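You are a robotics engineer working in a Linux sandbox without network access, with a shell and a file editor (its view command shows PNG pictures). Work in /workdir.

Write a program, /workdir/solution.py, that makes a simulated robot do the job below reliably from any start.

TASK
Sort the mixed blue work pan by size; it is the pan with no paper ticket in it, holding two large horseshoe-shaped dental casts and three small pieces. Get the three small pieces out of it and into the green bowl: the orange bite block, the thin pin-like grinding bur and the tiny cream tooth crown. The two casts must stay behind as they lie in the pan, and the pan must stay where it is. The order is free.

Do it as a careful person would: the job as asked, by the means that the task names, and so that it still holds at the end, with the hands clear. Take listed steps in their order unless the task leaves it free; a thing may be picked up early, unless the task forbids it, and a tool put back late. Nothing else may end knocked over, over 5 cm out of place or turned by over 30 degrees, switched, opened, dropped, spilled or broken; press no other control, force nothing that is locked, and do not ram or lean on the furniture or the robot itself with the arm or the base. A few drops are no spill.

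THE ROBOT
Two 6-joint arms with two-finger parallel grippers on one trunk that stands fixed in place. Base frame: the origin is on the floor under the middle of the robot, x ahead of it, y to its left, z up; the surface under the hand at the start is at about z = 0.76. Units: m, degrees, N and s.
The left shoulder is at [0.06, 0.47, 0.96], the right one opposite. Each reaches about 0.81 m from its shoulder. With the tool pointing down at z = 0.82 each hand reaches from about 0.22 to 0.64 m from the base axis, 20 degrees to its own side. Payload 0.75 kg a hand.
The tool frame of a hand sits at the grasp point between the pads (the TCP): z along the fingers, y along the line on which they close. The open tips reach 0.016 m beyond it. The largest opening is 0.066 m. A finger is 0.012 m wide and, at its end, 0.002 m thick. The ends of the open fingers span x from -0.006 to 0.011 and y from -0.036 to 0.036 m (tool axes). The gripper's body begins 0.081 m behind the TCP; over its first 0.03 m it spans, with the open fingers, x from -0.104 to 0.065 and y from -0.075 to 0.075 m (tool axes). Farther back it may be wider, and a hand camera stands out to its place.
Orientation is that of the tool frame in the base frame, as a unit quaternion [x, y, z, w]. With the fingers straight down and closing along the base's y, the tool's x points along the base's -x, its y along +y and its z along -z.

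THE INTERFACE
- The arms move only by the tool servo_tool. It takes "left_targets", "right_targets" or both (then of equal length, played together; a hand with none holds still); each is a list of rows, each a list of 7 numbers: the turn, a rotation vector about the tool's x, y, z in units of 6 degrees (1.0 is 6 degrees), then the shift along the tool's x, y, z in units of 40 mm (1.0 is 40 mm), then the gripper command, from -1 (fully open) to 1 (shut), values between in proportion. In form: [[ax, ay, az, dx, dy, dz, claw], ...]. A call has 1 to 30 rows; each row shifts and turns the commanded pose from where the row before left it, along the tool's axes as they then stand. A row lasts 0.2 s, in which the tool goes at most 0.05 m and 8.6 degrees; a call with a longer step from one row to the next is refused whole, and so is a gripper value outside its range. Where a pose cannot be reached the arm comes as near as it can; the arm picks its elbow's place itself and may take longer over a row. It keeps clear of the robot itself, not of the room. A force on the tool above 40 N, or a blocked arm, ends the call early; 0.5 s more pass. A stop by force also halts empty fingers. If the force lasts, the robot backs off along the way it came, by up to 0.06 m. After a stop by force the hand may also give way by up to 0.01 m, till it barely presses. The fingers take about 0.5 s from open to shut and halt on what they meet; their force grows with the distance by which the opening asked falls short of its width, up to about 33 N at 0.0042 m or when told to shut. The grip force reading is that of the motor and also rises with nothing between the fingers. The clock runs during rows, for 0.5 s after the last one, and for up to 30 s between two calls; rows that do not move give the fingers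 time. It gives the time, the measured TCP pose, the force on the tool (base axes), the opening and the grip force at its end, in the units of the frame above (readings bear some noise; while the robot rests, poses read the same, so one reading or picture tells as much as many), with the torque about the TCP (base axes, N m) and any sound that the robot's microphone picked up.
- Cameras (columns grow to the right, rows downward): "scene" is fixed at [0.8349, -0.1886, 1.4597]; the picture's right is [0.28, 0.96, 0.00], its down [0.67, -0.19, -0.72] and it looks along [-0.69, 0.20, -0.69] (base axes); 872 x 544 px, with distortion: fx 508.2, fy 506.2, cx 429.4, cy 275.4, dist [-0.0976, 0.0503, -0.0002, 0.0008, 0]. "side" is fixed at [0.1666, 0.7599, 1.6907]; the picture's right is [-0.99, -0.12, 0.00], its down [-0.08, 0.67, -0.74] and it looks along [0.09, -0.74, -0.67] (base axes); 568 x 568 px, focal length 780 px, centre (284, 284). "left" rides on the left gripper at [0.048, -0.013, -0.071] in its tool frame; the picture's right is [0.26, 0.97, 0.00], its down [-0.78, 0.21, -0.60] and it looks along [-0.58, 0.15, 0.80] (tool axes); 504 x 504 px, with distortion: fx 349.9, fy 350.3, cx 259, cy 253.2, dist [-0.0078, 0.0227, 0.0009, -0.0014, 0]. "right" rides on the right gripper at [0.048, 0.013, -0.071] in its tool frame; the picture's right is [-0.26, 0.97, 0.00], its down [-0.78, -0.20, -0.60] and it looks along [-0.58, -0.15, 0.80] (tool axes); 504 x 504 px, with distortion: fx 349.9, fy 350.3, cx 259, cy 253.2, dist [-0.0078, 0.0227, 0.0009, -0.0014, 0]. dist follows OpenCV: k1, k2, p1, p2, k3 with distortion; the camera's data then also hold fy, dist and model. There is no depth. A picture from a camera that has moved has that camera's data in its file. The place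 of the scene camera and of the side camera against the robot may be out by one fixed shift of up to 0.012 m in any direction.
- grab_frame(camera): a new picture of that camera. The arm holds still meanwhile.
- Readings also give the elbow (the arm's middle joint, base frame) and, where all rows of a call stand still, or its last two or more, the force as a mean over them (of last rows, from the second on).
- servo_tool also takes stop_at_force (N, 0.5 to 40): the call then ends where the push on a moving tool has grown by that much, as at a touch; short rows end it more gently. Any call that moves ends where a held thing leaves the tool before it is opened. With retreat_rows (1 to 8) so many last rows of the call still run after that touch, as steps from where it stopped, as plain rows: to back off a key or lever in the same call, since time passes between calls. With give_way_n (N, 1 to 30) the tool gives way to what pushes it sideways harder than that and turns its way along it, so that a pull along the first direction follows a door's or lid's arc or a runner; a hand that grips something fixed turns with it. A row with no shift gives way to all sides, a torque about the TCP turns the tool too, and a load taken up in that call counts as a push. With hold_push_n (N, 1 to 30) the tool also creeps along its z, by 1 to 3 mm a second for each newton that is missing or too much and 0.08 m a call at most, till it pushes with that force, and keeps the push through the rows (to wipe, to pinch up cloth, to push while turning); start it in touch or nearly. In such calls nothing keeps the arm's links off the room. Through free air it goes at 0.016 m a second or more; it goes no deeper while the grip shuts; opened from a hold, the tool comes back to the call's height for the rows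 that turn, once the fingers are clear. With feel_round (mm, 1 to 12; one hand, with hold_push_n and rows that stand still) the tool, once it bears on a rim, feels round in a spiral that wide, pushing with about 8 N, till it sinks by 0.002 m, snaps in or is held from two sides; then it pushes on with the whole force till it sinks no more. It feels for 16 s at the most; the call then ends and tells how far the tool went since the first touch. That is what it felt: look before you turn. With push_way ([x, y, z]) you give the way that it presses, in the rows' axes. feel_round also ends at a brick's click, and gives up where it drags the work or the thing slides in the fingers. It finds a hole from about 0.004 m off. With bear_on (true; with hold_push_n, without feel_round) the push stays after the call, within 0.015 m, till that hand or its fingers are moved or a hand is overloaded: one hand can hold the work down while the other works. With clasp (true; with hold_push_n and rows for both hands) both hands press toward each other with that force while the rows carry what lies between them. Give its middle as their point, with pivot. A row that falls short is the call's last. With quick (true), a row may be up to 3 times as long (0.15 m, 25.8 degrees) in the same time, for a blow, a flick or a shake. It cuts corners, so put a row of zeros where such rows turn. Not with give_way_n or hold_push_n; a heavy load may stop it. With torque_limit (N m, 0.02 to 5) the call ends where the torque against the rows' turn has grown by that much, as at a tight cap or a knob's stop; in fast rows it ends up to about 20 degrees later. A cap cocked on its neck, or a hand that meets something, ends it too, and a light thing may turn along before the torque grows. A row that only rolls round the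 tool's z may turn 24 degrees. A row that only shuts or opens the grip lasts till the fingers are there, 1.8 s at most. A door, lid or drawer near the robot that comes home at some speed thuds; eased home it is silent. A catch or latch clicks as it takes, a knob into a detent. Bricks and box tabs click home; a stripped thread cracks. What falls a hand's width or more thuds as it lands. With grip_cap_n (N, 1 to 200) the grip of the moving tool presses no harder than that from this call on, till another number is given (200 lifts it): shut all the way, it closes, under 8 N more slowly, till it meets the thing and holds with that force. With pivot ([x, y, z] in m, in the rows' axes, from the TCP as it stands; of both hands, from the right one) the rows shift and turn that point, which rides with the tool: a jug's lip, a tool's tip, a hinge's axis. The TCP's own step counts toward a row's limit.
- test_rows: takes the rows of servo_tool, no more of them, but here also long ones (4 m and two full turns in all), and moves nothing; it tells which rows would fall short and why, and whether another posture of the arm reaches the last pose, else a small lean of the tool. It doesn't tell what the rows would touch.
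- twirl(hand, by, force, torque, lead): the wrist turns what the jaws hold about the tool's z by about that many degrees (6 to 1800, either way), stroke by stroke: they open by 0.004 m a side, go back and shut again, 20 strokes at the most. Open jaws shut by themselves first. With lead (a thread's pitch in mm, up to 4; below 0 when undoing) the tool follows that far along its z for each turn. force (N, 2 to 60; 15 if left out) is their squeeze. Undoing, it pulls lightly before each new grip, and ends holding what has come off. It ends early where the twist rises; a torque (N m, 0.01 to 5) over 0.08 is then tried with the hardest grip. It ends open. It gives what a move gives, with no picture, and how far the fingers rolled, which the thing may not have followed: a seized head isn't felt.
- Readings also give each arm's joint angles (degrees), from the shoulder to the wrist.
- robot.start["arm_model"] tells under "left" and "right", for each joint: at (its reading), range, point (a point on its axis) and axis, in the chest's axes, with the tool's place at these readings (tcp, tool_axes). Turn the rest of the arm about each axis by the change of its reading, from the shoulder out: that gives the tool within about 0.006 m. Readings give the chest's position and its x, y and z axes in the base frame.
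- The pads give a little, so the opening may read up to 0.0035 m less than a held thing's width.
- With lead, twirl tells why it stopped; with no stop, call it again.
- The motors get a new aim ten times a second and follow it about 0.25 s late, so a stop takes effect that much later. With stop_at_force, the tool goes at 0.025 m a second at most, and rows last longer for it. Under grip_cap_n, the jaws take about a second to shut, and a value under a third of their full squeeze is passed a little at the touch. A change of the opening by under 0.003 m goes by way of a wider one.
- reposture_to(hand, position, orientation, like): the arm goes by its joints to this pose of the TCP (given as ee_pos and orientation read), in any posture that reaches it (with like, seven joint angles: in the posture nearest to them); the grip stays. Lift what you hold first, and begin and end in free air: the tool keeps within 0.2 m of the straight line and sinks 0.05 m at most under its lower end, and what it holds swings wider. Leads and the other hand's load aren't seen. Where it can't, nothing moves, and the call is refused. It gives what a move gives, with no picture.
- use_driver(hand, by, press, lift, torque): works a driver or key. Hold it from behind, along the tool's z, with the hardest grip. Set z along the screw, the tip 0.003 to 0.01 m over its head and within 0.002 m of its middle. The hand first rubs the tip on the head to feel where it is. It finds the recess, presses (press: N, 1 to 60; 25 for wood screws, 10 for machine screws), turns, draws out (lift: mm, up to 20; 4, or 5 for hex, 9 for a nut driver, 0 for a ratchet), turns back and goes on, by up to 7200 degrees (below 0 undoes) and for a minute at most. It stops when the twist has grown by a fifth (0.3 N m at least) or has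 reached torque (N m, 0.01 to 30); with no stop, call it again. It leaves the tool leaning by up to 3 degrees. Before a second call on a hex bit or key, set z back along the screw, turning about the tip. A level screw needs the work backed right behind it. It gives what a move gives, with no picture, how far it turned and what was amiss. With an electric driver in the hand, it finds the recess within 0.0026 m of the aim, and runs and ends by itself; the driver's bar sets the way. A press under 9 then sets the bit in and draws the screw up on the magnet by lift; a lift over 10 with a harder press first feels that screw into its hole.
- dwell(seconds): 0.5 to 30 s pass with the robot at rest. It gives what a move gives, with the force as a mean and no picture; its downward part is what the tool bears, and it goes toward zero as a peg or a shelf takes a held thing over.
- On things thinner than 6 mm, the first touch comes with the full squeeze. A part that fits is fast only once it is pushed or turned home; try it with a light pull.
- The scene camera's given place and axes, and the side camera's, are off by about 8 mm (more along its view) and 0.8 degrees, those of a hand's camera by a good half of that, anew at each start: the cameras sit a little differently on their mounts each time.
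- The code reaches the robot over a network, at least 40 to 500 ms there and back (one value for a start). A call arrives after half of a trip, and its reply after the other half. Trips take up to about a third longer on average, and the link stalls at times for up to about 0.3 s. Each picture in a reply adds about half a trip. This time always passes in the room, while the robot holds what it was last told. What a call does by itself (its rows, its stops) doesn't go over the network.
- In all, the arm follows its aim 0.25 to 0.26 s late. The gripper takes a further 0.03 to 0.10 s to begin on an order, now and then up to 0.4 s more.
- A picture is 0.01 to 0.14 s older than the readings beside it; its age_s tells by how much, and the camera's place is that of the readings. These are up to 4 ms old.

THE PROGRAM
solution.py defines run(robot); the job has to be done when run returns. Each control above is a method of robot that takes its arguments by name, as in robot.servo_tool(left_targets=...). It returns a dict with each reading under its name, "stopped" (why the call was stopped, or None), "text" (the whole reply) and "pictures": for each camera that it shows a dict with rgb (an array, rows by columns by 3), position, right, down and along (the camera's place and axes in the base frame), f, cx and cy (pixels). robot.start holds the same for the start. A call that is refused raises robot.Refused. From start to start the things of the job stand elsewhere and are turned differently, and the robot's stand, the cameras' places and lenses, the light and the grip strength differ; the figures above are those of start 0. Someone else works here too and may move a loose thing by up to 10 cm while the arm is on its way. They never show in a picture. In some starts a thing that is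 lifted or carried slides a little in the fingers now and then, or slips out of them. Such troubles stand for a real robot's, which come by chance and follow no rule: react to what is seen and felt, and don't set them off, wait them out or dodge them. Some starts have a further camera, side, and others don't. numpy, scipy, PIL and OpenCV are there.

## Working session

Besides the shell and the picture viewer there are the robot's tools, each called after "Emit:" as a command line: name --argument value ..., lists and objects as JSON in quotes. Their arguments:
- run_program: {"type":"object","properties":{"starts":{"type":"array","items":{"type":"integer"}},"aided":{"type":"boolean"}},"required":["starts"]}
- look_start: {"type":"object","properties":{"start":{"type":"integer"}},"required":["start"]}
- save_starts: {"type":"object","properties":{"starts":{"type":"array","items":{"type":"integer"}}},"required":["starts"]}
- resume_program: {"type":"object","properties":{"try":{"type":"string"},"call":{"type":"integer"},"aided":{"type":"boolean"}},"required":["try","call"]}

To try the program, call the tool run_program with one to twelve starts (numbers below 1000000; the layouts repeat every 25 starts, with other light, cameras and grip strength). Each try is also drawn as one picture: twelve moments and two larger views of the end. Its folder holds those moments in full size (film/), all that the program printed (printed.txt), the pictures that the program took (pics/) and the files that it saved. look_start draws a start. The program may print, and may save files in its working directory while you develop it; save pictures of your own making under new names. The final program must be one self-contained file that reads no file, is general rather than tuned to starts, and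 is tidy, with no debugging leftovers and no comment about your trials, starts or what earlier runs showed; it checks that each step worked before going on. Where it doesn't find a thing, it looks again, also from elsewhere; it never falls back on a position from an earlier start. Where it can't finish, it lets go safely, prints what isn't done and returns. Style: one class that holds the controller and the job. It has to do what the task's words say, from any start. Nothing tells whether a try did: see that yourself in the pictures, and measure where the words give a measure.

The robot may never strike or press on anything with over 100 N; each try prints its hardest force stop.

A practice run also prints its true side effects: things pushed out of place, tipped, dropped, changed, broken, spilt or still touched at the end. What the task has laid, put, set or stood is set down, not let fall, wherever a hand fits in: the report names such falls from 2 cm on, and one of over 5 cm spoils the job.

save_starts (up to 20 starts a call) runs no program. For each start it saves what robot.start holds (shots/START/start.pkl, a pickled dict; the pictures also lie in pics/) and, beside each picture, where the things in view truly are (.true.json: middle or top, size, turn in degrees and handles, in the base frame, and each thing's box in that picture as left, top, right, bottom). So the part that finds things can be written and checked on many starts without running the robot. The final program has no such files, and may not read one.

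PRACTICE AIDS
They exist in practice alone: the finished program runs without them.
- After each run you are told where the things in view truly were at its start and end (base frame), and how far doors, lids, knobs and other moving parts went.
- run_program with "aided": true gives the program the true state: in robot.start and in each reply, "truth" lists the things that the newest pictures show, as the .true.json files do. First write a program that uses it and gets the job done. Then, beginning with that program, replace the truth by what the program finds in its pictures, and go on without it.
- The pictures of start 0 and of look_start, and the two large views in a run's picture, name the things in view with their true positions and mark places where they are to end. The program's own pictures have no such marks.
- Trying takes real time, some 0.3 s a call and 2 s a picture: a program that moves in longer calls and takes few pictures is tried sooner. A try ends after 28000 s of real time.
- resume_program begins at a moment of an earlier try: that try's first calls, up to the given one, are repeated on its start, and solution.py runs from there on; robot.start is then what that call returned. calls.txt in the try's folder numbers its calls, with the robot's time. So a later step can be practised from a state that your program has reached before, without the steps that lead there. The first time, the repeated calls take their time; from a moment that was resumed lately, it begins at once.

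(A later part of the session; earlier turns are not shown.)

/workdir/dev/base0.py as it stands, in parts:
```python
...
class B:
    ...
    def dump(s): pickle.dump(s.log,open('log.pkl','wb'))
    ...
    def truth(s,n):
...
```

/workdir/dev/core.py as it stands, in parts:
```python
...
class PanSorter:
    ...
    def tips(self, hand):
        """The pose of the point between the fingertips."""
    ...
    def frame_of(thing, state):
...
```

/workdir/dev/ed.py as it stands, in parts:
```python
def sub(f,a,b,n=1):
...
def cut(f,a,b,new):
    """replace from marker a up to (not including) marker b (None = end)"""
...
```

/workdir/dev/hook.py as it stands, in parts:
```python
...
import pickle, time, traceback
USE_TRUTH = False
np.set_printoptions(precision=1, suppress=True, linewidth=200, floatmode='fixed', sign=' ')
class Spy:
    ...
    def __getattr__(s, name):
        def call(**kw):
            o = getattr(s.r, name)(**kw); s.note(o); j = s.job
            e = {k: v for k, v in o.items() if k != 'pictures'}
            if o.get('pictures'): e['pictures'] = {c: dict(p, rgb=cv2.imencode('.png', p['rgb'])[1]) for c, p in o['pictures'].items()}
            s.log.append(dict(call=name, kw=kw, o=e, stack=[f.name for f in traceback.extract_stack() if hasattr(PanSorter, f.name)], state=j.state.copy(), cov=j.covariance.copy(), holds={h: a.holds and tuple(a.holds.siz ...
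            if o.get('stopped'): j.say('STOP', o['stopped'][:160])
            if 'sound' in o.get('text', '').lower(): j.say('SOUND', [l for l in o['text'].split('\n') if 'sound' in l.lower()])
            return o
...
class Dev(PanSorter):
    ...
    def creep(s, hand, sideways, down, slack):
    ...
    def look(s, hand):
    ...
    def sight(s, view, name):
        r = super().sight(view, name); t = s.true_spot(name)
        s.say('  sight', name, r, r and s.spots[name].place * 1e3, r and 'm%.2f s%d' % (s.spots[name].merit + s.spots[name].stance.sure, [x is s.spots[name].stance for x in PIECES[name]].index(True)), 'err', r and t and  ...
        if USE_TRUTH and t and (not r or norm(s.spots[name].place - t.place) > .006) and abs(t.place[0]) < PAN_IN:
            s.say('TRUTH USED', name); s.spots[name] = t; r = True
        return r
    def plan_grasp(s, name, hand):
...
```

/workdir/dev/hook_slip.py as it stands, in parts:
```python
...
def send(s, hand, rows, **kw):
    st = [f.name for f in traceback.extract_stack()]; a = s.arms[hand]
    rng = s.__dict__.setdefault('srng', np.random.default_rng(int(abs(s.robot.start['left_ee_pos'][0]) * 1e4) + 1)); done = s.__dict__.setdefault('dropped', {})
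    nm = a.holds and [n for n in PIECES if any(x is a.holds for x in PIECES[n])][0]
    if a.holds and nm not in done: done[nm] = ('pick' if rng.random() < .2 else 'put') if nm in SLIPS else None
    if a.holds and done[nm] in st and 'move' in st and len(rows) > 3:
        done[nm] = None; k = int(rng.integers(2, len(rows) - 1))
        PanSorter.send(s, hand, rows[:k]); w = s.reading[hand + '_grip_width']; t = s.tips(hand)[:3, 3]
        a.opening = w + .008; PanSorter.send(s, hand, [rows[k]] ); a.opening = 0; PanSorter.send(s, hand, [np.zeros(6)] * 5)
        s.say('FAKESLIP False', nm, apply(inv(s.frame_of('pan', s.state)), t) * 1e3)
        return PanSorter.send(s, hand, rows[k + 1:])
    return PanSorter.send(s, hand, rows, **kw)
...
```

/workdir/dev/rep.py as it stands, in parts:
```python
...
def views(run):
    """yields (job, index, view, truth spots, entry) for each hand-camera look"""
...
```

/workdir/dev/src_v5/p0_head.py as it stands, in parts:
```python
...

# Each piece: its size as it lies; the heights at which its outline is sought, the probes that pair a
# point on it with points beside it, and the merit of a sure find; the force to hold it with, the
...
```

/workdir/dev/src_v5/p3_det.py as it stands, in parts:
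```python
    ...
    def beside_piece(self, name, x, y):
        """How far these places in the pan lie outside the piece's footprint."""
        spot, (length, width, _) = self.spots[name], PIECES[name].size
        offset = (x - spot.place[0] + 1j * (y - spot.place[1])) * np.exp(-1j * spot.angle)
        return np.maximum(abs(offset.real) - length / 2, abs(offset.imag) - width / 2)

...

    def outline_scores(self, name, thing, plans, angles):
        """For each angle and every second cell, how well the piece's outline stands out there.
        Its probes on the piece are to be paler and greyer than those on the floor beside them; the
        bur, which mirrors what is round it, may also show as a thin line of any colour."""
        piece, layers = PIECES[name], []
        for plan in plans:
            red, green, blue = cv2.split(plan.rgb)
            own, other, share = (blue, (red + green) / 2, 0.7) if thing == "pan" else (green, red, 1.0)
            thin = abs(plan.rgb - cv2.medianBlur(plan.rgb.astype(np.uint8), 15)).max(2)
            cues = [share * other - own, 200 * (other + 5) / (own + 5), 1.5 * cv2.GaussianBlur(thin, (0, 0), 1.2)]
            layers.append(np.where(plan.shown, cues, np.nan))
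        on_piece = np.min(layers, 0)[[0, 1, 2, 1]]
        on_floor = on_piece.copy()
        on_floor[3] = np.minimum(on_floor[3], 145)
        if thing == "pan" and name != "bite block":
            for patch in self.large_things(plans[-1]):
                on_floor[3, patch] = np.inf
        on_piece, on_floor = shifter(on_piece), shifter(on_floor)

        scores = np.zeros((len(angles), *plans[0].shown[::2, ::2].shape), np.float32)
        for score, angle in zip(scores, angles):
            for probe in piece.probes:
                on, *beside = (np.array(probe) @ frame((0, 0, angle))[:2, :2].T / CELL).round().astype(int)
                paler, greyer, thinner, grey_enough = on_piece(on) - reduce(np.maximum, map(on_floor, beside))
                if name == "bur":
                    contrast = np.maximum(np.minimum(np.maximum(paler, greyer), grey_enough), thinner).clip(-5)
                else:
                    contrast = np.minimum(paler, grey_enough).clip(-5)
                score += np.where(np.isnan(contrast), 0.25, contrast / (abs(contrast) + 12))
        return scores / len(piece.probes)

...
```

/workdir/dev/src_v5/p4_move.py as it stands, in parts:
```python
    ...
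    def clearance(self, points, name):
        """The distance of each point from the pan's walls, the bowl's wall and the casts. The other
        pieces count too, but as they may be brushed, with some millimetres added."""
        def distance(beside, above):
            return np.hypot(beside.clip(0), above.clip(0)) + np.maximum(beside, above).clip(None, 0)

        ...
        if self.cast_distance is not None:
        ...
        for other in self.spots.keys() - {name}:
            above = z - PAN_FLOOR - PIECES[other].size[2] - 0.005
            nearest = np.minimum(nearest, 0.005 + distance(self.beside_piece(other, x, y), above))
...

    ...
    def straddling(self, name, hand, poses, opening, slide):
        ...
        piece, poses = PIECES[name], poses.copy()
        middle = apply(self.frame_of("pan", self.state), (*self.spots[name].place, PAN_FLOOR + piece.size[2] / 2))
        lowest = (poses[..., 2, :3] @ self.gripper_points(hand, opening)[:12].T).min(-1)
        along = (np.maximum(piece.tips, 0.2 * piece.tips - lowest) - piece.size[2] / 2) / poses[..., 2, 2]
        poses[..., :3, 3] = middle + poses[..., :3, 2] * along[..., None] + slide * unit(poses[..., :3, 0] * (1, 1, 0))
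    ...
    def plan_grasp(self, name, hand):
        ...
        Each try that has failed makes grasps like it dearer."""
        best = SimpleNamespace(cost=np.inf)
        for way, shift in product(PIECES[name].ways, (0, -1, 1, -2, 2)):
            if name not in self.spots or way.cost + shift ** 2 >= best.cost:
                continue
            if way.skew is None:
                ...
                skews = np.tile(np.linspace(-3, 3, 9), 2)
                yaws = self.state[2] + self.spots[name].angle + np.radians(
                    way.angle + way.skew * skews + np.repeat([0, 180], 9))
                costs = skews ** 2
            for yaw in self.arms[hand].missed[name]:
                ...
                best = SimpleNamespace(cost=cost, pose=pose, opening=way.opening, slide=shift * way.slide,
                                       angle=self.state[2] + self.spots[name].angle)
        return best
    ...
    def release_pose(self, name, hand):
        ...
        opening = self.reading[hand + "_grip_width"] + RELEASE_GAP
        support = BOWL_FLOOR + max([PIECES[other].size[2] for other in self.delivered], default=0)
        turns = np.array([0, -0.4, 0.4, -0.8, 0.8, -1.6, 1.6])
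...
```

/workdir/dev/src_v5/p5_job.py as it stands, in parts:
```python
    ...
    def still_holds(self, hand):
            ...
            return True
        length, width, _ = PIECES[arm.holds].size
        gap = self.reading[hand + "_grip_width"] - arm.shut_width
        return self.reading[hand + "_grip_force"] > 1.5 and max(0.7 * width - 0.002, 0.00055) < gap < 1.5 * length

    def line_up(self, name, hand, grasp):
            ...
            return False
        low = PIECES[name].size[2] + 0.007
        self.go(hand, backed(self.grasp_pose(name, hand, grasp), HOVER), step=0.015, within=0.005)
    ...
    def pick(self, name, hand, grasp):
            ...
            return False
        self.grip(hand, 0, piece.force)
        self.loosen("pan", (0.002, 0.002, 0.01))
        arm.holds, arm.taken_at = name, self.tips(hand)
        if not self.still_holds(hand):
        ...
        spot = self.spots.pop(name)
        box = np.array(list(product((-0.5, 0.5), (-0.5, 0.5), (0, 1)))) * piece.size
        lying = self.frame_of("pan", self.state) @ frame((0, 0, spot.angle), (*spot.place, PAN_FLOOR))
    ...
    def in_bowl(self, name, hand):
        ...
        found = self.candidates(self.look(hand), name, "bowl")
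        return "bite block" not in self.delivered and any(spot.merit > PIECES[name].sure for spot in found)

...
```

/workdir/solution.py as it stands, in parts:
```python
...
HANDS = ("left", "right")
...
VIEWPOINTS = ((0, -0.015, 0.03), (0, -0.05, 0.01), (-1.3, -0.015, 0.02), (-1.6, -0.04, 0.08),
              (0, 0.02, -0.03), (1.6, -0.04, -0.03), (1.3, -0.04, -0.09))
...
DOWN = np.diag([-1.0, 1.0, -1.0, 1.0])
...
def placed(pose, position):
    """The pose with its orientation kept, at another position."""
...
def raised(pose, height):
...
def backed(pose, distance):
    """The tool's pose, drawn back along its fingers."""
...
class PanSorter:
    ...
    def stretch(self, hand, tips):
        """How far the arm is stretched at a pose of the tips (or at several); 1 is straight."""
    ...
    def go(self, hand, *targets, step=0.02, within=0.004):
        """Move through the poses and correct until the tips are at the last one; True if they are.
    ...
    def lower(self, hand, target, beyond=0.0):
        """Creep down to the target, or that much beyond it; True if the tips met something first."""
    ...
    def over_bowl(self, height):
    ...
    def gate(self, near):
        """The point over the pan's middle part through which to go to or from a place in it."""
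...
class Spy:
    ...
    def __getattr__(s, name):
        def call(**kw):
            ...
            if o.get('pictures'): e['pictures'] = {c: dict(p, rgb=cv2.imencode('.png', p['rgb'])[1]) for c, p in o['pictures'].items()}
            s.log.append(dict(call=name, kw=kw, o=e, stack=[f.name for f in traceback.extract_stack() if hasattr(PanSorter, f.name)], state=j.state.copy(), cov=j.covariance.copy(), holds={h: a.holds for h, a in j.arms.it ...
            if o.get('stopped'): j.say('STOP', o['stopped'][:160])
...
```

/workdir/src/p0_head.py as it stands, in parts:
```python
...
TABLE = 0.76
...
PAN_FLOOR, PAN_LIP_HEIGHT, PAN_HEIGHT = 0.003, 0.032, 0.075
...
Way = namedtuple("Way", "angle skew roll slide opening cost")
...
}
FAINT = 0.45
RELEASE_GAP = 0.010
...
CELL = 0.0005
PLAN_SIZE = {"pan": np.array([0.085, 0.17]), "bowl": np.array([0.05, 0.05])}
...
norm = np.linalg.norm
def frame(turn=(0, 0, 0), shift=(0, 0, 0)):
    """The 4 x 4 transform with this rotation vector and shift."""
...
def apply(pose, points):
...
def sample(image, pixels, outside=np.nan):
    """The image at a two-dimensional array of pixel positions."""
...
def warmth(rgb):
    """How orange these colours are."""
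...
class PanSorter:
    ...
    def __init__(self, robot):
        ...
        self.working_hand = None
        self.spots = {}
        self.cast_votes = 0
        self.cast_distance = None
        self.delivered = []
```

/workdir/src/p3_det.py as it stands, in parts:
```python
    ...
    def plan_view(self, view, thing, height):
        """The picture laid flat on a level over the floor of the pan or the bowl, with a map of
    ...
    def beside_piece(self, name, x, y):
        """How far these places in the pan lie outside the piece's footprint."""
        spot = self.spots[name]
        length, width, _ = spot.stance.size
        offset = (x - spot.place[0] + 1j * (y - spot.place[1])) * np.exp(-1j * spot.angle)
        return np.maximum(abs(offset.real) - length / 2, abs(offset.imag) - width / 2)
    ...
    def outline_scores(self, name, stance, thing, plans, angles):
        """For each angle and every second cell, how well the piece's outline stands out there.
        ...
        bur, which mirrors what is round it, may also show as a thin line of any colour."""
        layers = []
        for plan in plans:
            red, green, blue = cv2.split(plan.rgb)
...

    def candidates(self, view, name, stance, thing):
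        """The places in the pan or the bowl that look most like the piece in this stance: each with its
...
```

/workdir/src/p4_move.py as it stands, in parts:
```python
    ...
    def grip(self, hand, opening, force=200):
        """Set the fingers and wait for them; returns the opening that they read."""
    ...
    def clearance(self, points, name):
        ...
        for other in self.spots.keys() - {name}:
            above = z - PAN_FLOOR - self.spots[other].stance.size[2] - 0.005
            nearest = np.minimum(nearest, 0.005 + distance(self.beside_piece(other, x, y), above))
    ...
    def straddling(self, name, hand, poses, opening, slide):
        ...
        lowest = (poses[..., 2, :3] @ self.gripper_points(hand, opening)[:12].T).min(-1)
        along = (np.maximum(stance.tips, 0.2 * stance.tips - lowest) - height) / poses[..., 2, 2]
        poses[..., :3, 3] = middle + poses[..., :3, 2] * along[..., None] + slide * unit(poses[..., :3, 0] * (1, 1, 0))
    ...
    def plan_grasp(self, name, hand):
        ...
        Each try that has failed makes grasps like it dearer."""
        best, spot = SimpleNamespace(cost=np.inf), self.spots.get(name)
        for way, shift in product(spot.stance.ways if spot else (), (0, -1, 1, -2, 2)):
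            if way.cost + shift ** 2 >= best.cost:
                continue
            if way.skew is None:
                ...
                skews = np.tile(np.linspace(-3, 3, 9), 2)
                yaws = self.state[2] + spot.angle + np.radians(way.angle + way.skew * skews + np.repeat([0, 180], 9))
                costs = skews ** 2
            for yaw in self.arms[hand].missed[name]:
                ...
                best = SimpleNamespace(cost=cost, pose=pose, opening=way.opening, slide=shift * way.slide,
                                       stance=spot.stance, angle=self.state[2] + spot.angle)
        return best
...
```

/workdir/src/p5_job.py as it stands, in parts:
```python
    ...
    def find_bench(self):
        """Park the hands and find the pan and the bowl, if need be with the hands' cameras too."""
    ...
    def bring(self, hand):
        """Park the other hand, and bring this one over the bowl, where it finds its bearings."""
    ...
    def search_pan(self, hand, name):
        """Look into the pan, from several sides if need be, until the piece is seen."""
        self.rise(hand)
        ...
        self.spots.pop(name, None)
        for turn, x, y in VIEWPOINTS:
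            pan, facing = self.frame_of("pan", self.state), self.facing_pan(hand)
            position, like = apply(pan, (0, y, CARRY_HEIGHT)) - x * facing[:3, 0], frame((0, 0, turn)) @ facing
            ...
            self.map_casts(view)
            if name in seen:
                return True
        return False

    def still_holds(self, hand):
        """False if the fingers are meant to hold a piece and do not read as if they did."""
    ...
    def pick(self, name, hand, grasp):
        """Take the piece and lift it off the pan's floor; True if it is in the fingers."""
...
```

```bash
cd /workdir; export OMP_NUM_THREADS=1; cp dev/src_v5/* src/; cat > /tmp/e.py <<'E'
import sys; sys.path.insert(0,'dev')
from ed import *
f='src/p0_head.py'
cut(f,'# Each piece: its size as it lies','FAINT = 0.45','''# A way in which a piece may lie: its size then, the heights at which its outline is sought, the probes
# that pair a point on it with points beside it, and the merit of a sure find.
Stance = namedtuple("Stance", "size levels probes sure")

# A piece: how it usually lies and how it may after a fall; the force to hold it with, the height of the
# tips over the floor and the ways to take it.
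Piece = namedtuple("Piece", "usual fallen force tips ways")


def block_stance(length, width, height, sure):
    """The bite block, resting on a face of this length and width."""
    sides = [((x, (width / 2 - 0.0025) * s), (x, (width / 2 + 0.0035) * s))
             for x in np.linspace(-0.36, 0.36, 7) * length for s in (-1, 1)]
    ends = [(((length / 2 - 0.006) * s, y), ((length / 2 + 0.002) * s, y))
            for y in np.linspace(-0.35, 0.35, 4) * width for s in (-1, 1)]
    return Stance((length, width, height), [0.002, height - 0.001], sides + ends, sure)


BUR_PROBES = ([((x, 0), (x, 0.003), (x, -0.003)) for x in np.linspace(-0.012, 0.012, 13)]
              + [((0.011 * s, 0), (x * s, 0)) for x in (0.016, 0.0175, 0.02) for s in (-1, 1)])
CROWN_PROBES = [np.outer((0.0028, r), (np.cos(a), np.sin(a)))
                for r in (0.008, 0.0115) for a in np.radians(np.arange(0, 360, 22.5))]
PIECES = {
    "bur": Piece(
        usual=Stance((0.027, 0.0024, 0.003), [0.0015], BUR_PROBES, 0.65), fallen=[],
        force=7.5, tips=0.0, ways=[Way(0, 15, 4, 0.003, 0.014, 0), Way(90, 10, 1.5, 0.001, 0.038, 12)]),
    "crown": Piece(
        usual=Stance((0.010, 0.010, 0.010), [0.002, 0.008], CROWN_PROBES, 0.7), fallen=[],
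        force=12, tips=0.0025, ways=[Way(0, None, 6, 0.001, 0.025, 0), Way(0, None, 6, 0.001, 0.019, 3)]),
    "bite block": Piece(
        usual=block_stance(0.050, 0.026, 0.012, 0.62),
        fallen=[block_stance(0.050, 0.012, 0.026, 0.68), block_stance(0.026, 0.012, 0.046, 0.68)],
        force=15, tips=0.003, ways=[Way(0, 6, 4, 0.005, 0.046, 0), Way(0, 5, 4, 0.005, 0.037, 2),
                                    Way(90, 5, 2.5, 0.003, 0.063, 5)]),
}
''')
sub(f,'        self.spots = {}\n','        self.spots = {}\n        self.disturbed = set()\n')
f='src/p3_det.py'
sub(f,'''        spot, (length, width, _) = self.spots[name], PIECES[name].size
''','''        spot = self.spots[name]
        length, width, _ = spot.stance.size
''')
sub(f,'def outline_scores(self, name, thing, plans, angles):','def outline_scores(self, name, probes, thing, plans, angles):')
sub(f,'        piece, layers = PIECES[name], []\n','        layers = []\n')
sub(f,'            for probe in piece.probes:','            for probe in probes:')
sub(f,'scores / len(piece.probes)','scores / len(probes)')
cut(f,'    def candidates(',None,'''    def matches(self, view, name, stance, thing):
        """The places in the pan or the bowl that look most like the piece in this stance: each with its
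        angle, its margin over a sure find and whether it also has the piece's own colour. Bright light
        bleaches the block's large face, so the clearer its outline, the less colour is asked of it."""
        plans = [self.plan_view(view, thing, height) for height in stance.levels]
        angles = np.radians([0] if name == "crown" else np.arange(0, 180, 5))
        scores = self.outline_scores(name, stance.probes, thing, plans, angles)
        places, best = plans[0].places[::2, ::2], scores.max(0) * plans[0].inside[::2, ::2]
        found = []
        while best.max() > FAINT and len(found) < 8:
            merit = best.max()
            distance = norm(places - places[np.unravel_index(best.argmax(), best.shape)], axis=2)
            best[distance < 0.008 + stance.size[0] / 3] = 0
            weights = (scores[:, distance < 0.008] - merit + 0.1).clip(0) ** 2
            place = weights.sum(0) @ places[distance < 0.008] / weights.sum()
            angle = np.angle(weights.sum(1) @ np.exp(2j * angles)) / 2
            points = place + np.array([probe[0] for probe in stance.probes]) @ frame((0, 0, angle))[:2, :2].T
            colours = sample(plans[-1].rgb, (points[None] + PLAN_SIZE[thing]) / CELL, 0)[0]
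            red, green, blue = colours.T
            least_orange = 250 * (0.73 - merit) if stance is PIECES[name].usual else 8
            tinted = {"bur": (green - 0.4 * red - 0.6 * blue)[green > red + 10].max(initial=0) > 4,
                      "crown": np.median(warmth(colours)) < 0.35 and np.median(red - 0.6 * blue) > 0,
                      "bite block": np.median(1.5 * green - 0.5 * red - blue) > least_orange}[name]
            found.append(SimpleNamespace(stance=stance, place=place, sure_at=place, angle=angle,
                                         margin=merit - stance.sure, tinted=tinted))
        return found

    def candidates(self, view, name, thing):
        """The matches of the piece as it usually lies and, once it may have fallen, in any stance."""
        stances = [PIECES[name].usual] + (PIECES[name].fallen if name in self.disturbed else [])
        return [spot for stance in stances for spot in self.matches(view, name, stance, thing)]

    def sight(self, view, name):
        """Note where the view shows the piece in the pan; False if it does not show it. Where and as
        the piece was last seen clearly a faint outline will do, else it must be beyond doubt."""
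        known, rated = self.spots.get(name), []
        for spot in self.candidates(view, name, "pan"):
            if known and spot.stance is known.stance and norm(spot.place - known.sure_at) < 0.012:
                if spot.margin < 0:
                    spot.angle, spot.sure_at = known.angle, known.sure_at
                rated.append((spot.margin + 0.2, spot))
            elif spot.tinted and spot.margin > 0:
                rated.append((spot.margin, spot))
        if rated:
            self.spots[name] = max(rated, key=lambda pair: pair[0])[1]
        return bool(rated)

''')
f='src/p4_move.py'
sub(f,'PAN_FLOOR - PIECES[other].size[2] - 0.005','PAN_FLOOR - self.spots[other].stance.size[2] - 0.005')
sub(f,'''        middle = apply(self.frame_of("pan", self.state), (*self.spots[name].place, PAN_FLOOR + piece.size[2] / 2))
''','''        height = piece.usual.size[2] / 2
        middle = apply(self.frame_of("pan", self.state), (*self.spots[name].place, PAN_FLOOR + height))
''')
sub(f,'- lowest) - piece.size[2] / 2)','- lowest) - height)')
sub(f,'''        best = SimpleNamespace(cost=np.inf)
        for way, shift in product(PIECES[name].ways, (0, -1, 1, -2, 2)):
            if name not in self.spots or way.cost + shift ** 2 >= best.cost:
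''','''        best, spot = SimpleNamespace(cost=np.inf), self.spots.get(name)
        for way, shift in product(PIECES[name].ways, (0, -1, 1, -2, 2)):
            if not spot or way.cost + shift ** 2 >= best.cost:
''')
sub(f,'''                yaws = self.state[2] + self.spots[name].angle + np.radians(
                    way.angle + way.skew * skews + np.repeat([0, 180], 9))
''','''                yaws = self.state[2] + spot.angle + np.radians(way.angle + way.skew * skews + np.repeat([0, 180], 9))
''')
sub(f,'''angle=self.state[2] + self.spots[name].angle)''','''angle=self.state[2] + spot.angle)''')
sub(f,'max([PIECES[other].size[2] for other','max([PIECES[other].usual.size[2] for other')
f='src/p5_job.py'
sub(f,'''        length, width, _ = PIECES[arm.holds].size
        gap = self.reading[hand + "_grip_width"] - arm.shut_width
        return self.reading[hand + "_grip_force"] > 1.5 and max(0.7 * width - 0.002, 0.00055) < gap < 1.5 * length
''','''        size, gap = PIECES[arm.holds].usual.size, self.reading[hand + "_grip_width"] - arm.shut_width
        least = max(0.7 * min(size) - 0.002, 0.00055)
        return self.reading[hand + "_grip_force"] > 1.5 and least < gap < 1.5 * max(size)
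''')
sub(f,'low = PIECES[name].size[2] + 0.007','low = PIECES[name].usual.size[2] + 0.007')
sub(f,'''        self.grip(hand, 0, piece.force)
''','''        self.grip(hand, 0, piece.force)
        self.disturbed.add(name)
''')
sub(f,'* piece.size','* spot.stance.size')
sub(f,'any(spot.merit > PIECES[name].sure for spot in found)','any(spot.margin > 0 for spot in found)')
sub(f,'''            if name in seen:
                return True
        return False
''','''            if name in seen:
                return True
        self.disturbed.add(name)
        return False
''')
sub('dev/hook.py','holds={h: a.holds and tuple(a.holds.size) for h, a in j.arms.items()}','holds={h: a.holds for h, a in j.arms.items()}')
sub('dev/hook.py',"r and 'm%.2f s%d' % (s.spots[name].merit + s.spots[name].stance.sure, [x is s.spots[name].stance for x in PIECES[name]].index(True)),","r and 'm%.2f h%.0f' % (s.spots[name].margin + s.spots[name].stance.sure, s.spots[name].stance.size[2] * 1e3),")
sub('dev/hook_slip.py',"nm = a.holds and [n for n in PIECES if any(x is a.holds for x in PIECES[n])][0]","nm = a.holds")
E
python /tmp/e.py; dev/mk.sh; cat > dev/st1.py <<'E'
import sys,time; sys.path.insert(0,'dev')
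from rep import *
a=sys.argv[1:]
for run,lo,hi in zip(a[::3],a[1::3],a[2::3]):
    for j,i,v,S,e in views(run):
        if not int(lo)<=i<=int(hi) or e['holds'][v.camera] or 'bite block' in e['delivered'] or 'in_bowl' in e['stack']: continue
        t0=time.time(); o=[]; P=PIECES['bite block']
        for st in [P.usual]+P.fallen:
            c=j.matches(v,'bite block',st,'pan')
            o.append(' '.join('%.2f(%.0f,%.0f,%.0f)'%(s.margin,*s.place*1e3,np.degrees(s.angle)) for s in c[:3] if s.margin>0 and s.tinted))
        t=S.get(('pan','bite block'))
        print(run[:3],run[9:],i,'z%.0f'%((j.tips(v.camera)[2,3]-TABLE)*1e3),' | '.join('%-18s'%x for x in o),t and (t.place*1e3).round(),flush=True)
E
(python dev/st1.py 018_start77 171 200 018_start80 225 250 018_start67 165 215 > /tmp/a.txt &  python dev/st1.py 018_start78 175 216 018_start79 115 150  018_start81 205 245 > /tmp/b.txt; wait); cat /tmp/a.txt /tmp/b.txt
```

```text
018 77 174 z106                    |                    | 0.11(-34,5,-30)    None
018 77 176 z103                    |                    | 0.05(-31,1,-26)    None
018 77 178 z106                    |                    | 0.23(-34,3,-30)    None
018 77 180 z105                    |                    |                    None
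018 77 182 z105                    |                    |                    None
018 77 184 z106                    |                    | 0.01(-34,2,-22)    None
018 77 193 z106                    |                    | 0.10(-34,4,-30)    None
018 77 195 z105                    |                    | 0.04(-31,2,-26)    None
018 77 197 z105                    |                    | 0.22(-34,3,-30)    None
018 77 199 z106                    |                    |                    None
018 80 229 z143 0.28(-2,11,-89)    |                    |                    [-2.  8.]
018 80 231 z118 0.30(-3,10,-88)    | 0.19(-6,11,-88)    | 0.07(-11,7,-89)    [-2.  8.]
018 80 233 z108                    |                    |                    [-2.  8.]
018 80 235 z47 0.14(-3,12,-85)    |                    |                    [-2.  8.]
018 80 241 z25 0.22(-3,13,-87)    |                    |                    [-2.  8.]
018 67 172 z28 0.26(-41,-36,89)   |                    |                    [-41. -39.]
018 67 186 z109 0.09(-26,-17,82)   | 0.05(-25,-15,-86)  | 0.07(-28,-5,-75)   [-25. -19.]
018 67 188 z104 0.29(-26,-17,83)   | 0.04(-20,-18,85)   | 0.08(-20,-9,-74) 0.07(-22,-26,67) [-25. -19.]
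018 67 190 z46 0.27(-26,-16,84)   |                    | 0.10(-20,-10,84)   [-25. -19.]
018 67 199 z26 0.28(-26,-17,83)   |                    |                    [-25. -19.]
018 78 178 z110 0.31(1,-3,-76)     | 0.19(-3,-0,-76)    | 0.15(-8,1,-76)     [ 2. -3.]
018 78 180 z107 0.31(1,-2,-76)     | 0.02(-4,-1,-75)    | 0.08(3,-5,30)      [ 2. -3.]
018 78 182 z43 0.31(2,-2,-76)     | 0.03(-4,0,-75)     | 0.22(1,7,-75)      [ 2. -3.]
018 78 191 z25 0.31(1,-2,-76)     |                    | 0.25(2,9,-76)      [ 2. -3.]
018 78 203 z114                    | 0.09(21,-2,-73)    |                    [21.  0.]
018 78 205 z103                    | 0.09(21,-0,-72)    |                    [21.  0.]
018 78 207 z112                    | 0.18(23,-1,-73)    | 0.01(19,1,-78)     [21.  0.]
018 78 209 z115                    | 0.19(23,-0,-71)    | 0.05(18,4,-72)     [21.  0.]
018 78 211 z113                    | 0.04(20,1,-73)     |                    [21.  0.]
018 78 213 z108                    |                    |                    [21.  0.]
018 78 215 z106                    | 0.04(20,3,-72)     |                    [21.  0.]
018 79 118 z26 0.30(0,3,-90)      |                    |                    [1. 0.]
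018 79 134 z107 0.30(4,12,90)      | 0.21(1,13,-89)     | 0.13(-4,9,-87)     [ 4. 11.]
018 79 136 z104 0.27(4,13,-89)     | 0.11(-1,10,-89)    | 0.02(3,-1,89)      [ 4. 11.]
018 79 138 z44 0.25(4,13,90)      | 0.07(1,10,-81)     | 0.15(7,3,-90)      [ 4. 11.]
018 79 143 z24 0.25(4,13,90)      |                    |                    [ 4. 11.]
018 81 219 z105 0.30(-19,-13,64)   | 0.17(-21,-12,70)   | 0.17(-22,-7,57)    [-19. -14.]
018 81 222 z111 0.00(-20,-12,68)   |                    |                    [-19. -14.]
018 81 224 z45 0.29(-19,-11,64)   |                    |                    [-19. -14.]
018 81 231 z25 0.29(-20,-11,64)   |                    |                    [-19. -14.]
```

```bash
cd /workdir; export OMP_NUM_THREADS=1; cat > /tmp/e.py <<'E'
import sys; sys.path.insert(0,'dev')
from ed import *
cut('src/p3_det.py','            if known and spot.stance is known.stance','        if rated:','''            near = bool(known) and norm(spot.place - known.sure_at) < 0.012
            same = near and spot.stance is known.stance
            if same and spot.margin < 0:
                spot.angle, spot.sure_at = known.angle, known.sure_at
            if same or (spot.tinted and spot.margin > 0):
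                rated.append((spot.margin + 0.1 * (near + same), spot))
''')
sub('src/p3_det.py','(spot.margin + 0.1 * (near + same), spot)','(spot.margin + 0.1 * near + 0.1 * same, spot)')
sub('src/p5_job.py','''        for turn, x, y in VIEWPOINTS:
''','''        first = len(self.arms[hand].missed[name]) // 2
        for turn, x, y in VIEWPOINTS[first:] + VIEWPOINTS[:first]:
''')
sub('src/p5_job.py','''        """Look into the pan, from several sides if need be, until the piece is seen."""''','''        """Look into the pan, from several sides if need be, until the piece is seen. After failed tries
        the search begins from another side."""''')
E
python /tmp/e.py; cat > dev/hook_pinch.py <<'E'

# ---- practice harness: many pinches of the bur, in several variants ----
_grip = Dev.grip
def grip(s, hand, opening, force=200):
    if opening == 0 and 'pick' in [f.name for f in traceback.extract_stack()]:
        a = s.arms[hand]
        if s.variant == 2:
            sl = a.slack.copy(); sl[1] = 0.4 * a.band[1]; s.creep(hand, np.zeros(2), 0, sl)
        z = s.tips(hand)[2, 3]
        if s.variant:
            _grip(s, hand, .0045); _grip(s, hand, .0007); s.soft = (s.reading[hand + '_grip_width'], s.reading[hand + '_grip_force'], round((s.tips(hand)[2, 3] - z) * 1e3, 1))
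        r = _grip(s, hand, opening, force); s.pinch = (r, s.reading[hand + '_grip_force'], round((s.tips(hand)[2, 3] - z) * 1e3, 1)); return r
    return _grip(s, hand, opening, force)
Dev.grip = grip
def h_sort(s):
    rng = np.random.default_rng(int(abs(s.reading['left_ee_pos'][0]) * 1e4)); R = s.results = []; name = 'bur'
    s.find_bench(); gate = placed(DOWN, s.gate(s.over_bowl(0)))
    s.bring(min(HANDS, key=lambda hand: s.stretch(hand, gate))); fails = 0; hand = s.working_hand; arm = s.arms[hand]; g = None; k = 0; rec = []
    fly = s.fly_to
    while k < 36 and fails < 4:
        s.variant = k % 3; s.pinch = s.soft = None; fails += 1
        if g is None:
            s.fly_to = fly
            if not s.search_pan(hand, name): continue
            g = s.plan_grasp(name, hand)
            if not np.isfinite(g.cost): g = None; continue
        else: s.fly_to = lambda *a: True
        spot = s.spots[name]; p0 = np.array(s.robot.truth['blue work pan']['centre'])
        ok = s.pick(name, hand, g)
        if s.pinch is None: g = None; continue
        k += 1; fails = 0; got = s.pinch[0] - arm.shut_width > .00055 and s.pinch[1] > 1.5
        if ok:
            back = arm.taken_at.copy(); P = s.frame_of('pan', s.state); d = (np.array([-.005, .06]) - spot.place) * .3; back[:3, 3] += P[:3, :2] @ d
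            s.go(hand, raised(back, .012), step=.012); s.lower(hand, raised(back, .001)); arm.holds = None; s.grip(hand, .012); arm.opening = g.opening
            s.go(hand, backed(back, .03), step=.012, within=.008); spot.place = spot.sure_at = spot.place + d; s.spots[name] = spot
        else: arm.holds = None; g = None
        s.look(hand); drag = norm(np.array(s.robot.truth['blue work pan']['centre']) - p0) * 1e3
        rec.append(dict(v=s.variant, ok=ok, got=got, soft=s.soft, pinch=s.pinch, drag=drag, call=len(s.robot.log))); pickle.dump(rec, open('pinch.pkl', 'wb'))
        R.append(f"{s.variant}{'+' if ok else 'L' if got else 'F'}")
    s.fly_to = fly
Dev.sort = h_sort
_run = run
def run(robot):
    _run(robot); print(' '.join(Dev.last.results))
_init = Dev.__init__
def _i(s, r): _init(s, r); Dev.last = s
Dev.__init__ = _i
E
sed -i "s/\[:9\])/[:NSHOW])/; s/^USE_TRUTH = False/USE_TRUTH = False; NSHOW = 9/" dev/hook.py; echo "NSHOW = 0" >> dev/hook_pinch.py; dev/mk.sh dev/hook.py dev/hook_pinch.py; python -c "import ast;ast.parse(open('solution.py').read())"
```

```text
(no output)
```

Emit:
run_program --starts '[52,53,80,61]' --aided true

```text
start 52: the program ran to its end; ended at 1622 s after 1019 calls; force stops 1, the hardest at 40 N; side effects: none; picture: runs/019_start52/film.png
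truly, at the start (base frame, m): bite block middle [0.386, -0.33, 0.769], turned -135.0 degrees; green mixing bowl middle [0.313, -0.199, 0.803], turned -135.0 degrees; grinding bur middle [0.415, -0.281, 0.764], turned -135.0 degrees; porcelain crown middle [0.456, -0.258, 0.768], turned -135.0 degrees; dental cast middle [0.28, -0.391, 0.777], turned 16.0 degrees; dental cast middle [0.363, -0.399, 0.777], turned -124.0 degrees; stirring stick middle [0.356, -0.62, 0.82], turned -46.0 degrees; stirring stick middle [0.347, -0.629, 0.819], turned -43.0 degrees; blue spatula middle [0.426, -0.504, 0.771], turned -19.0 degrees; paper tissue middle [0.427, -0.486, 0.768]; lamp button middle [0.5, -0.217, 1.302], slid to -0.0 (shut 0.0, open 0.003); blue work pan middle [0.385, -0.329, 0.797], turned -45.0 degrees; paper tissue middle [0.433, -0.514, 0.769]; powder jar lid middle [0.173, -0.659, 0.84], turned to 128.0 degrees (shut 0.0, open 170.0); glass slab middle [0.441, -0.509, 0.763], turned -142.0 degrees; powder spoon middle [0.201, -0.659, 0.819], turned -126.0 degrees
truly, at the end (base frame, m): bite block middle [0.427, -0.321, 0.769], turned -141.0 degrees; green mixing bowl middle [0.313, -0.199, 0.803], turned -135.0 degrees; grinding bur middle [0.464, -0.269, 0.764], turned -86.0 degrees; porcelain crown middle [0.512, -0.252, 0.768], turned -134.0 degrees; dental cast middle [0.315, -0.375, 0.777], turned 10.0 degrees; dental cast middle [0.397, -0.391, 0.777], turned -130.0 degrees; blue work pan middle [0.433, -0.32, 0.797], turned -52.0 degrees; blue spatula middle [0.427, -0.505, 0.771], turned -17.0 degrees; paper tissue middle [0.427, -0.486, 0.768]; locking tweezers leaf middle [0.222, -0.581, 0.768], turned to 4.5 degrees (shut 0.0, open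 4.0); locking tweezers middle [0.221, -0.577, 0.761], turned 44.0 degrees; paper tissue middle [0.433, -0.515, 0.769]; glass slab middle [0.441, -0.509, 0.763], turned -142.0 degrees; stirring stick middle [0.356, -0.62, 0.82], turned -46.0 degrees; stirring stick middle [0.347, -0.629, 0.819], turned -43.0 degrees; tweezers slide lock middle [0.178, -0.623, 0.765], slid to 0.0 (shut 0.0, open 0.08)
truly, parts that move: lamp button slides from 0 (shut) to 3 (open) mm: -0 at the start, -0 to -0 on the way, -0 at the end; powder jar lid turns from 0 (shut) to 170 (open) degrees: 128 at the start, 128 to 128 on the way, 128 at the end; locking tweezers leaf turns from 0 (shut) to 4 (open) degrees: 4.5 at the start, 4.5 to 4.5 on the way, 4.5 at the end; tweezers slide lock slides from 0 (shut) to 80 (open) mm: 0 at the start, 0 to 0 on the way, 0 at the end; syringe plunger slides from 0 (shut) to 45 (open) mm: -0 at the start, -0 to -0 on the way, -0 at the end; ceramic-tipped tweezers leaf turns from 0 (shut) to 4 (open) degrees: 4.5 at the start, 4.5 to 4.5 on the way, 4.5 at the end
Not seen in the bowl: bur, crown, bite block
t 1622.2 calls 1019 []
0+ 1+ 2+ 0+ 1F 2+ 0+ 1F 2+ 0+ 1F 2F 0+ 1+ 2+ 0+ 1+ 2+ 0+ 1+ 2+ 0+ 1+ 2+ 0+ 1F 2+ 0+ 1+ 2+ 0+ 1+ 2F 0+ 1+ 2+

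start 53: the program ran to its end; ended at 985 s after 607 calls; force stops 0; side effects: none; picture: runs/019_start53/film.png
truly, at the start (base frame, m): bite block middle [0.456, -0.06, 0.769], turned -90.0 degrees; green mixing bowl middle [0.312, -0.02, 0.803], turned -90.0 degrees; grinding bur middle [0.442, -0.005, 0.764], turned -90.0 degrees; porcelain crown middle [0.455, 0.04, 0.768], turned -90.0 degrees; dental cast middle [0.425, -0.179, 0.777], turned 61.0 degrees; dental cast middle [0.489, -0.125, 0.777], turned -79.0 degrees; lamp head middle [0.473, 0.14, 1.257], turned to -0.0 degrees (shut 0.0, open 35.0); blue work pan middle [0.455, -0.06, 0.797], turned 0.0 degrees; lid middle [0.559, 0.172, 0.82], turned -115.0 degrees; syringe plunger middle [0.518, 0.135, 0.767], slid to -0.0 (shut 0.0, open 0.045); glaze syringe middle [0.516, 0.213, 0.767], turned 91.0 degrees; thinner bottle middle [0.559, 0.172, 0.792], turned -115.0 degrees; locking tweezers leaf middle [0.518, -0.355, 0.768], turned to 4.5 degrees (shut 0.0, open 4.0); ceramic-tipped tweezers leaf middle [0.535, 0.212, 0.767], turned to 4.5 degrees (shut 0.0, open 4.0); locking tweezers middle [0.514, -0.352, 0.761], turned 89.0 degrees; blue spatula middle [0.608, -0.155, 0.771], turned 26.0 degrees
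truly, at the end (base frame, m): bite block middle [0.471, -0.034, 0.769], turned -95.0 degrees; green mixing bowl middle [0.312, -0.02, 0.803], turned -90.0 degrees; grinding bur middle [0.46, 0.074, 0.765], turned -123.0 degrees; porcelain crown middle [0.511, 0.123, 0.768], turned -164.0 degrees; dental cast middle [0.434, -0.153, 0.777], turned 57.0 degrees; dental cast middle [0.5, -0.103, 0.777], turned -82.0 degrees; locking tweezers leaf middle [0.518, -0.355, 0.768], turned to 4.5 degrees (shut 0.0, open 4.0); locking tweezers middle [0.514, -0.352, 0.761], turned 89.0 degrees; powder jar lid middle [0.538, -0.444, 0.84], turned to 128.0 degrees (shut 0.0, open 170.0); syringe cap middle [0.516, 0.287, 0.767], turned 91.0 degrees; tweezers slide lock middle [0.517, -0.415, 0.765], slid to 0.0 (shut 0.0, open 0.08); glaze syringe middle [0.517, 0.236, 0.767], turned 91.0 degrees; powder spoon middle [0.558, -0.424, 0.819], turned -81.0 degrees; stone die middle [0.533, 0.399, 0.773], turned -70.0 degrees; porcelain powder jar middle [0.556, -0.41, 0.79], turned -160.0 degrees; pink flask middle [0.438, -0.643, 0.866], turned -90.0 degrees
truly, parts that move: lamp head turns from 0 (shut) to 35 (open) degrees: -0 at the start, -0 to -0 on the way, -0 at the end; syringe plunger slides from 0 (shut) to 45 (open) mm: -0 at the start, -0 to -0 on the way, -0 at the end; locking tweezers leaf turns from 0 (shut) to 4 (open) degrees: 4.5 at the start, 4.5 to 4.5 on the way, 4.5 at the end; ceramic-tipped tweezers leaf turns from 0 (shut) to 4 (open) degrees: 4.5 at the start, 4.5 to 4.5 on the way, 4.5 at the end; powder jar lid turns from 0 (shut) to 170 (open) degrees: 128 at the start, 128 to 128 on the way, 128 at the end; tweezers slide lock slides from 0 (shut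) to 80 (open) mm: 0 at the start, 0 to 0 on the way, 0 at the end
Not seen in the bowl: bur, crown, bite block
t 985.2 calls 607 []
0+ 1+ 2+ 0+ 1+ 2+ 0+ 1+ 2F 0F 1+ 2+ 0+ 1+ 2+ 0F 1F 2F

start 80: the program ran to its end; ended at 885 s after 562 calls; force stops 0; side effects: pan was pushed out of place; pan was to be left alone; picture: runs/019_start80/film.png
truly, at the start (base frame, m): bite block middle [0.456, -0.01, 0.769], turned -90.0 degrees; green mixing bowl middle [0.312, 0.03, 0.803], turned -90.0 degrees; grinding bur middle [0.442, 0.045, 0.764], turned -90.0 degrees; porcelain crown middle [0.455, 0.09, 0.768], turned -90.0 degrees; dental cast middle [0.425, -0.129, 0.777], turned 61.0 degrees; dental cast middle [0.489, -0.075, 0.777], turned -79.0 degrees; lamp head middle [0.473, 0.19, 1.257], turned to -0.0 degrees (shut 0.0, open 35.0); lamp button middle [0.457, 0.15, 1.302], slid to -0.0 (shut 0.0, open 0.003); blue work pan middle [0.455, -0.01, 0.797], turned 0.0 degrees; lid middle [0.559, 0.222, 0.82], turned -115.0 degrees; paper tissue middle [0.595, -0.092, 0.768]; blue spatula middle [0.608, -0.105, 0.771], turned 26.0 degrees; syringe plunger middle [0.518, 0.185, 0.767], slid to -0.0 (shut 0.0, open 0.045); locking tweezers leaf middle [0.518, -0.305, 0.768], turned to 4.5 degrees (shut 0.0, open 4.0)
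truly, at the end (base frame, m): bite block middle [0.471, -0.06, 0.769], turned -96.0 degrees; green mixing bowl middle [0.312, 0.03, 0.803], turned -90.0 degrees; grinding bur middle [0.467, 0.043, 0.765], turned 104.0 degrees; porcelain crown middle [0.485, 0.042, 0.768], turned -164.0 degrees; dental cast middle [0.43, -0.173, 0.777], turned 56.0 degrees; dental cast middle [0.499, -0.131, 0.777], turned -85.0 degrees; pink flask lid middle [0.438, -0.593, 0.975], turned -90.0 degrees; powder jar lid middle [0.538, -0.394, 0.84], turned to 128.0 degrees (shut 0.0, open 170.0); pink flask middle [0.438, -0.593, 0.866], turned -90.0 degrees; locking tweezers leaf middle [0.519, -0.327, 0.768], turned to 4.5 degrees (shut 0.0, open 4.0); syringe cap middle [0.514, 0.314, 0.767], turned 91.0 degrees; locking tweezers middle [0.515, -0.325, 0.761], turned 92.0 degrees; tweezers slide lock middle [0.521, -0.387, 0.765], slid to 0.0 (shut 0.0, open 0.08); glaze syringe middle [0.516, 0.263, 0.767], turned 91.0 degrees; powder spoon middle [0.558, -0.374, 0.819], turned -81.0 degrees; ceramic-tipped tweezers leaf middle [0.535, 0.262, 0.767], turned to 4.5 degrees (shut 0.0, open 4.0)
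truly, parts that move: lamp head turns from 0 (shut) to 35 (open) degrees: -0 at the start, -0 to -0 on the way, -0 at the end; lamp button slides from 0 (shut) to 3 (open) mm: -0 at the start, -0 to -0 on the way, -0 at the end; syringe plunger slides from 0 (shut) to 45 (open) mm: -0 at the start, -0 to -0 on the way, -0 at the end; locking tweezers leaf turns from 0 (shut) to 4 (open) degrees: 4.5 at the start, 4.5 to 4.5 on the way, 4.5 at the end; ceramic-tipped tweezers leaf turns from 0 (shut) to 4 (open) degrees: 4.5 at the start, 4.5 to 4.5 on the way, 4.5 at the end; powder jar lid turns from 0 (shut) to 170 (open) degrees: 128 at the start, 128 to 128 on the way, 128 at the end; tweezers slide lock slides from 0 (shut) to 80 (open) mm: 0 at the start, 0 to 0 on the way, 0 at the end
Not seen in the bowl: bur, crown, bite block
t 885.4 calls 562 []
0+ 1+ 2+ 0+ 1+ 2+ 0+ 1+ 2+ 0+ 1+ 2+ 0+ 1+ 2+ 0+ 1+ 2F

start 61: the program ran to its end; ended at 1723 s after 958 calls; force stops 0; side effects: none; picture: runs/019_start61/film.png
truly, at the start (base frame, m): bite block middle [0.406, 0.04, 0.769], turned -90.0 degrees; green mixing bowl middle [0.262, 0.08, 0.803], turned -90.0 degrees; grinding bur middle [0.392, 0.095, 0.764], turned -90.0 degrees; porcelain crown middle [0.405, 0.14, 0.768], turned -90.0 degrees; dental cast middle [0.375, -0.079, 0.777], turned 61.0 degrees; dental cast middle [0.439, -0.025, 0.777], turned -79.0 degrees; lamp head middle [0.423, 0.24, 1.257], turned to -0.0 degrees (shut 0.0, open 35.0); lamp button middle [0.407, 0.2, 1.302], slid to -0.0 (shut 0.0, open 0.003); blue work pan middle [0.405, 0.04, 0.797], turned 0.0 degrees; paper tissue middle [0.545, -0.042, 0.768]; blue spatula middle [0.558, -0.055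, 0.771], turned 26.0 degrees; lid middle [0.509, 0.272, 0.82], turned -115.0 degrees; paper tissue middle [0.57, -0.058, 0.769]; glass slab middle [0.572, -0.048, 0.763], turned -97.0 degrees; syringe plunger middle [0.468, 0.235, 0.767], slid to -0.0 (shut 0.0, open 0.045); locking tweezers leaf middle [0.468, -0.255, 0.768], turned to 4.5 degrees (shut 0.0, open 4.0)
truly, at the end (base frame, m): bite block middle [0.434, 0.021, 0.769], turned -87.0 degrees; green mixing bowl middle [0.262, 0.08, 0.803], turned -90.0 degrees; grinding bur middle [0.431, 0.067, 0.765], turned -95.0 degrees; porcelain crown middle [0.447, 0.113, 0.768], turned -97.0 degrees; dental cast middle [0.39, -0.098, 0.777], turned 53.0 degrees; dental cast middle [0.458, -0.054, 0.777], turned -87.0 degrees; pink flask lid middle [0.388, -0.543, 0.975], turned -90.0 degrees; pink flask middle [0.388, -0.543, 0.866], turned -90.0 degrees; powder jar lid middle [0.488, -0.344, 0.84], turned to 128.0 degrees (shut 0.0, open 170.0); glaze syringe middle [0.466, 0.313, 0.767], turned 91.0 degrees; tweezers slide lock middle [0.467, -0.315, 0.765], slid to 0.0 (shut 0.0, open 0.08); orange lid middle [0.497, -0.463, 0.889], turned -90.0 degrees; locking tweezers leaf middle [0.468, -0.255, 0.768], turned to 4.5 degrees (shut 0.0, open 4.0); powder spoon middle [0.508, -0.324, 0.819], turned -81.0 degrees; ceramic-tipped tweezers leaf middle [0.485, 0.312, 0.767], turned to 4.5 degrees (shut 0.0, open 4.0); locking tweezers middle [0.464, -0.252, 0.761], turned 89.0 degrees
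truly, parts that move: lamp head turns from 0 (shut) to 35 (open) degrees: -0 at the start, -0 to -0 on the way, -0 at the end; lamp button slides from 0 (shut) to 3 (open) mm: -0 at the start, -0 to -0 on the way, -0 at the end; syringe plunger slides from 0 (shut) to 45 (open) mm: -0 at the start, -0 to -0 on the way, -0 at the end; locking tweezers leaf turns from 0 (shut) to 4 (open) degrees: 4.5 at the start, 4.5 to 4.5 on the way, 4.5 at the end; ceramic-tipped tweezers leaf turns from 0 (shut) to 4 (open) degrees: 4.5 at the start, 4.5 to 4.5 on the way, 4.5 at the end; powder jar lid turns from 0 (shut) to 170 (open) degrees: 128 at the start, 128 to 128 on the way, 128 at the end; tweezers slide lock slides from 0 (shut) to 80 (open) mm: 0 at the start, 0 to 0 on the way, 0 at the end
Not seen in the bowl: bur, crown, bite block
t 1723.3 calls 958 []
0F 1F 2F 0+ 1F 2F 0+ 1F 2F 0F 1F 2F 0F 1F 2F 0F 1F 2F 0+ 1+ 2+ 0+ 1+ 2F 0+ 1F 2F 0F 1+ 2F 0F 1+ 2F 0F 1F 2F
```

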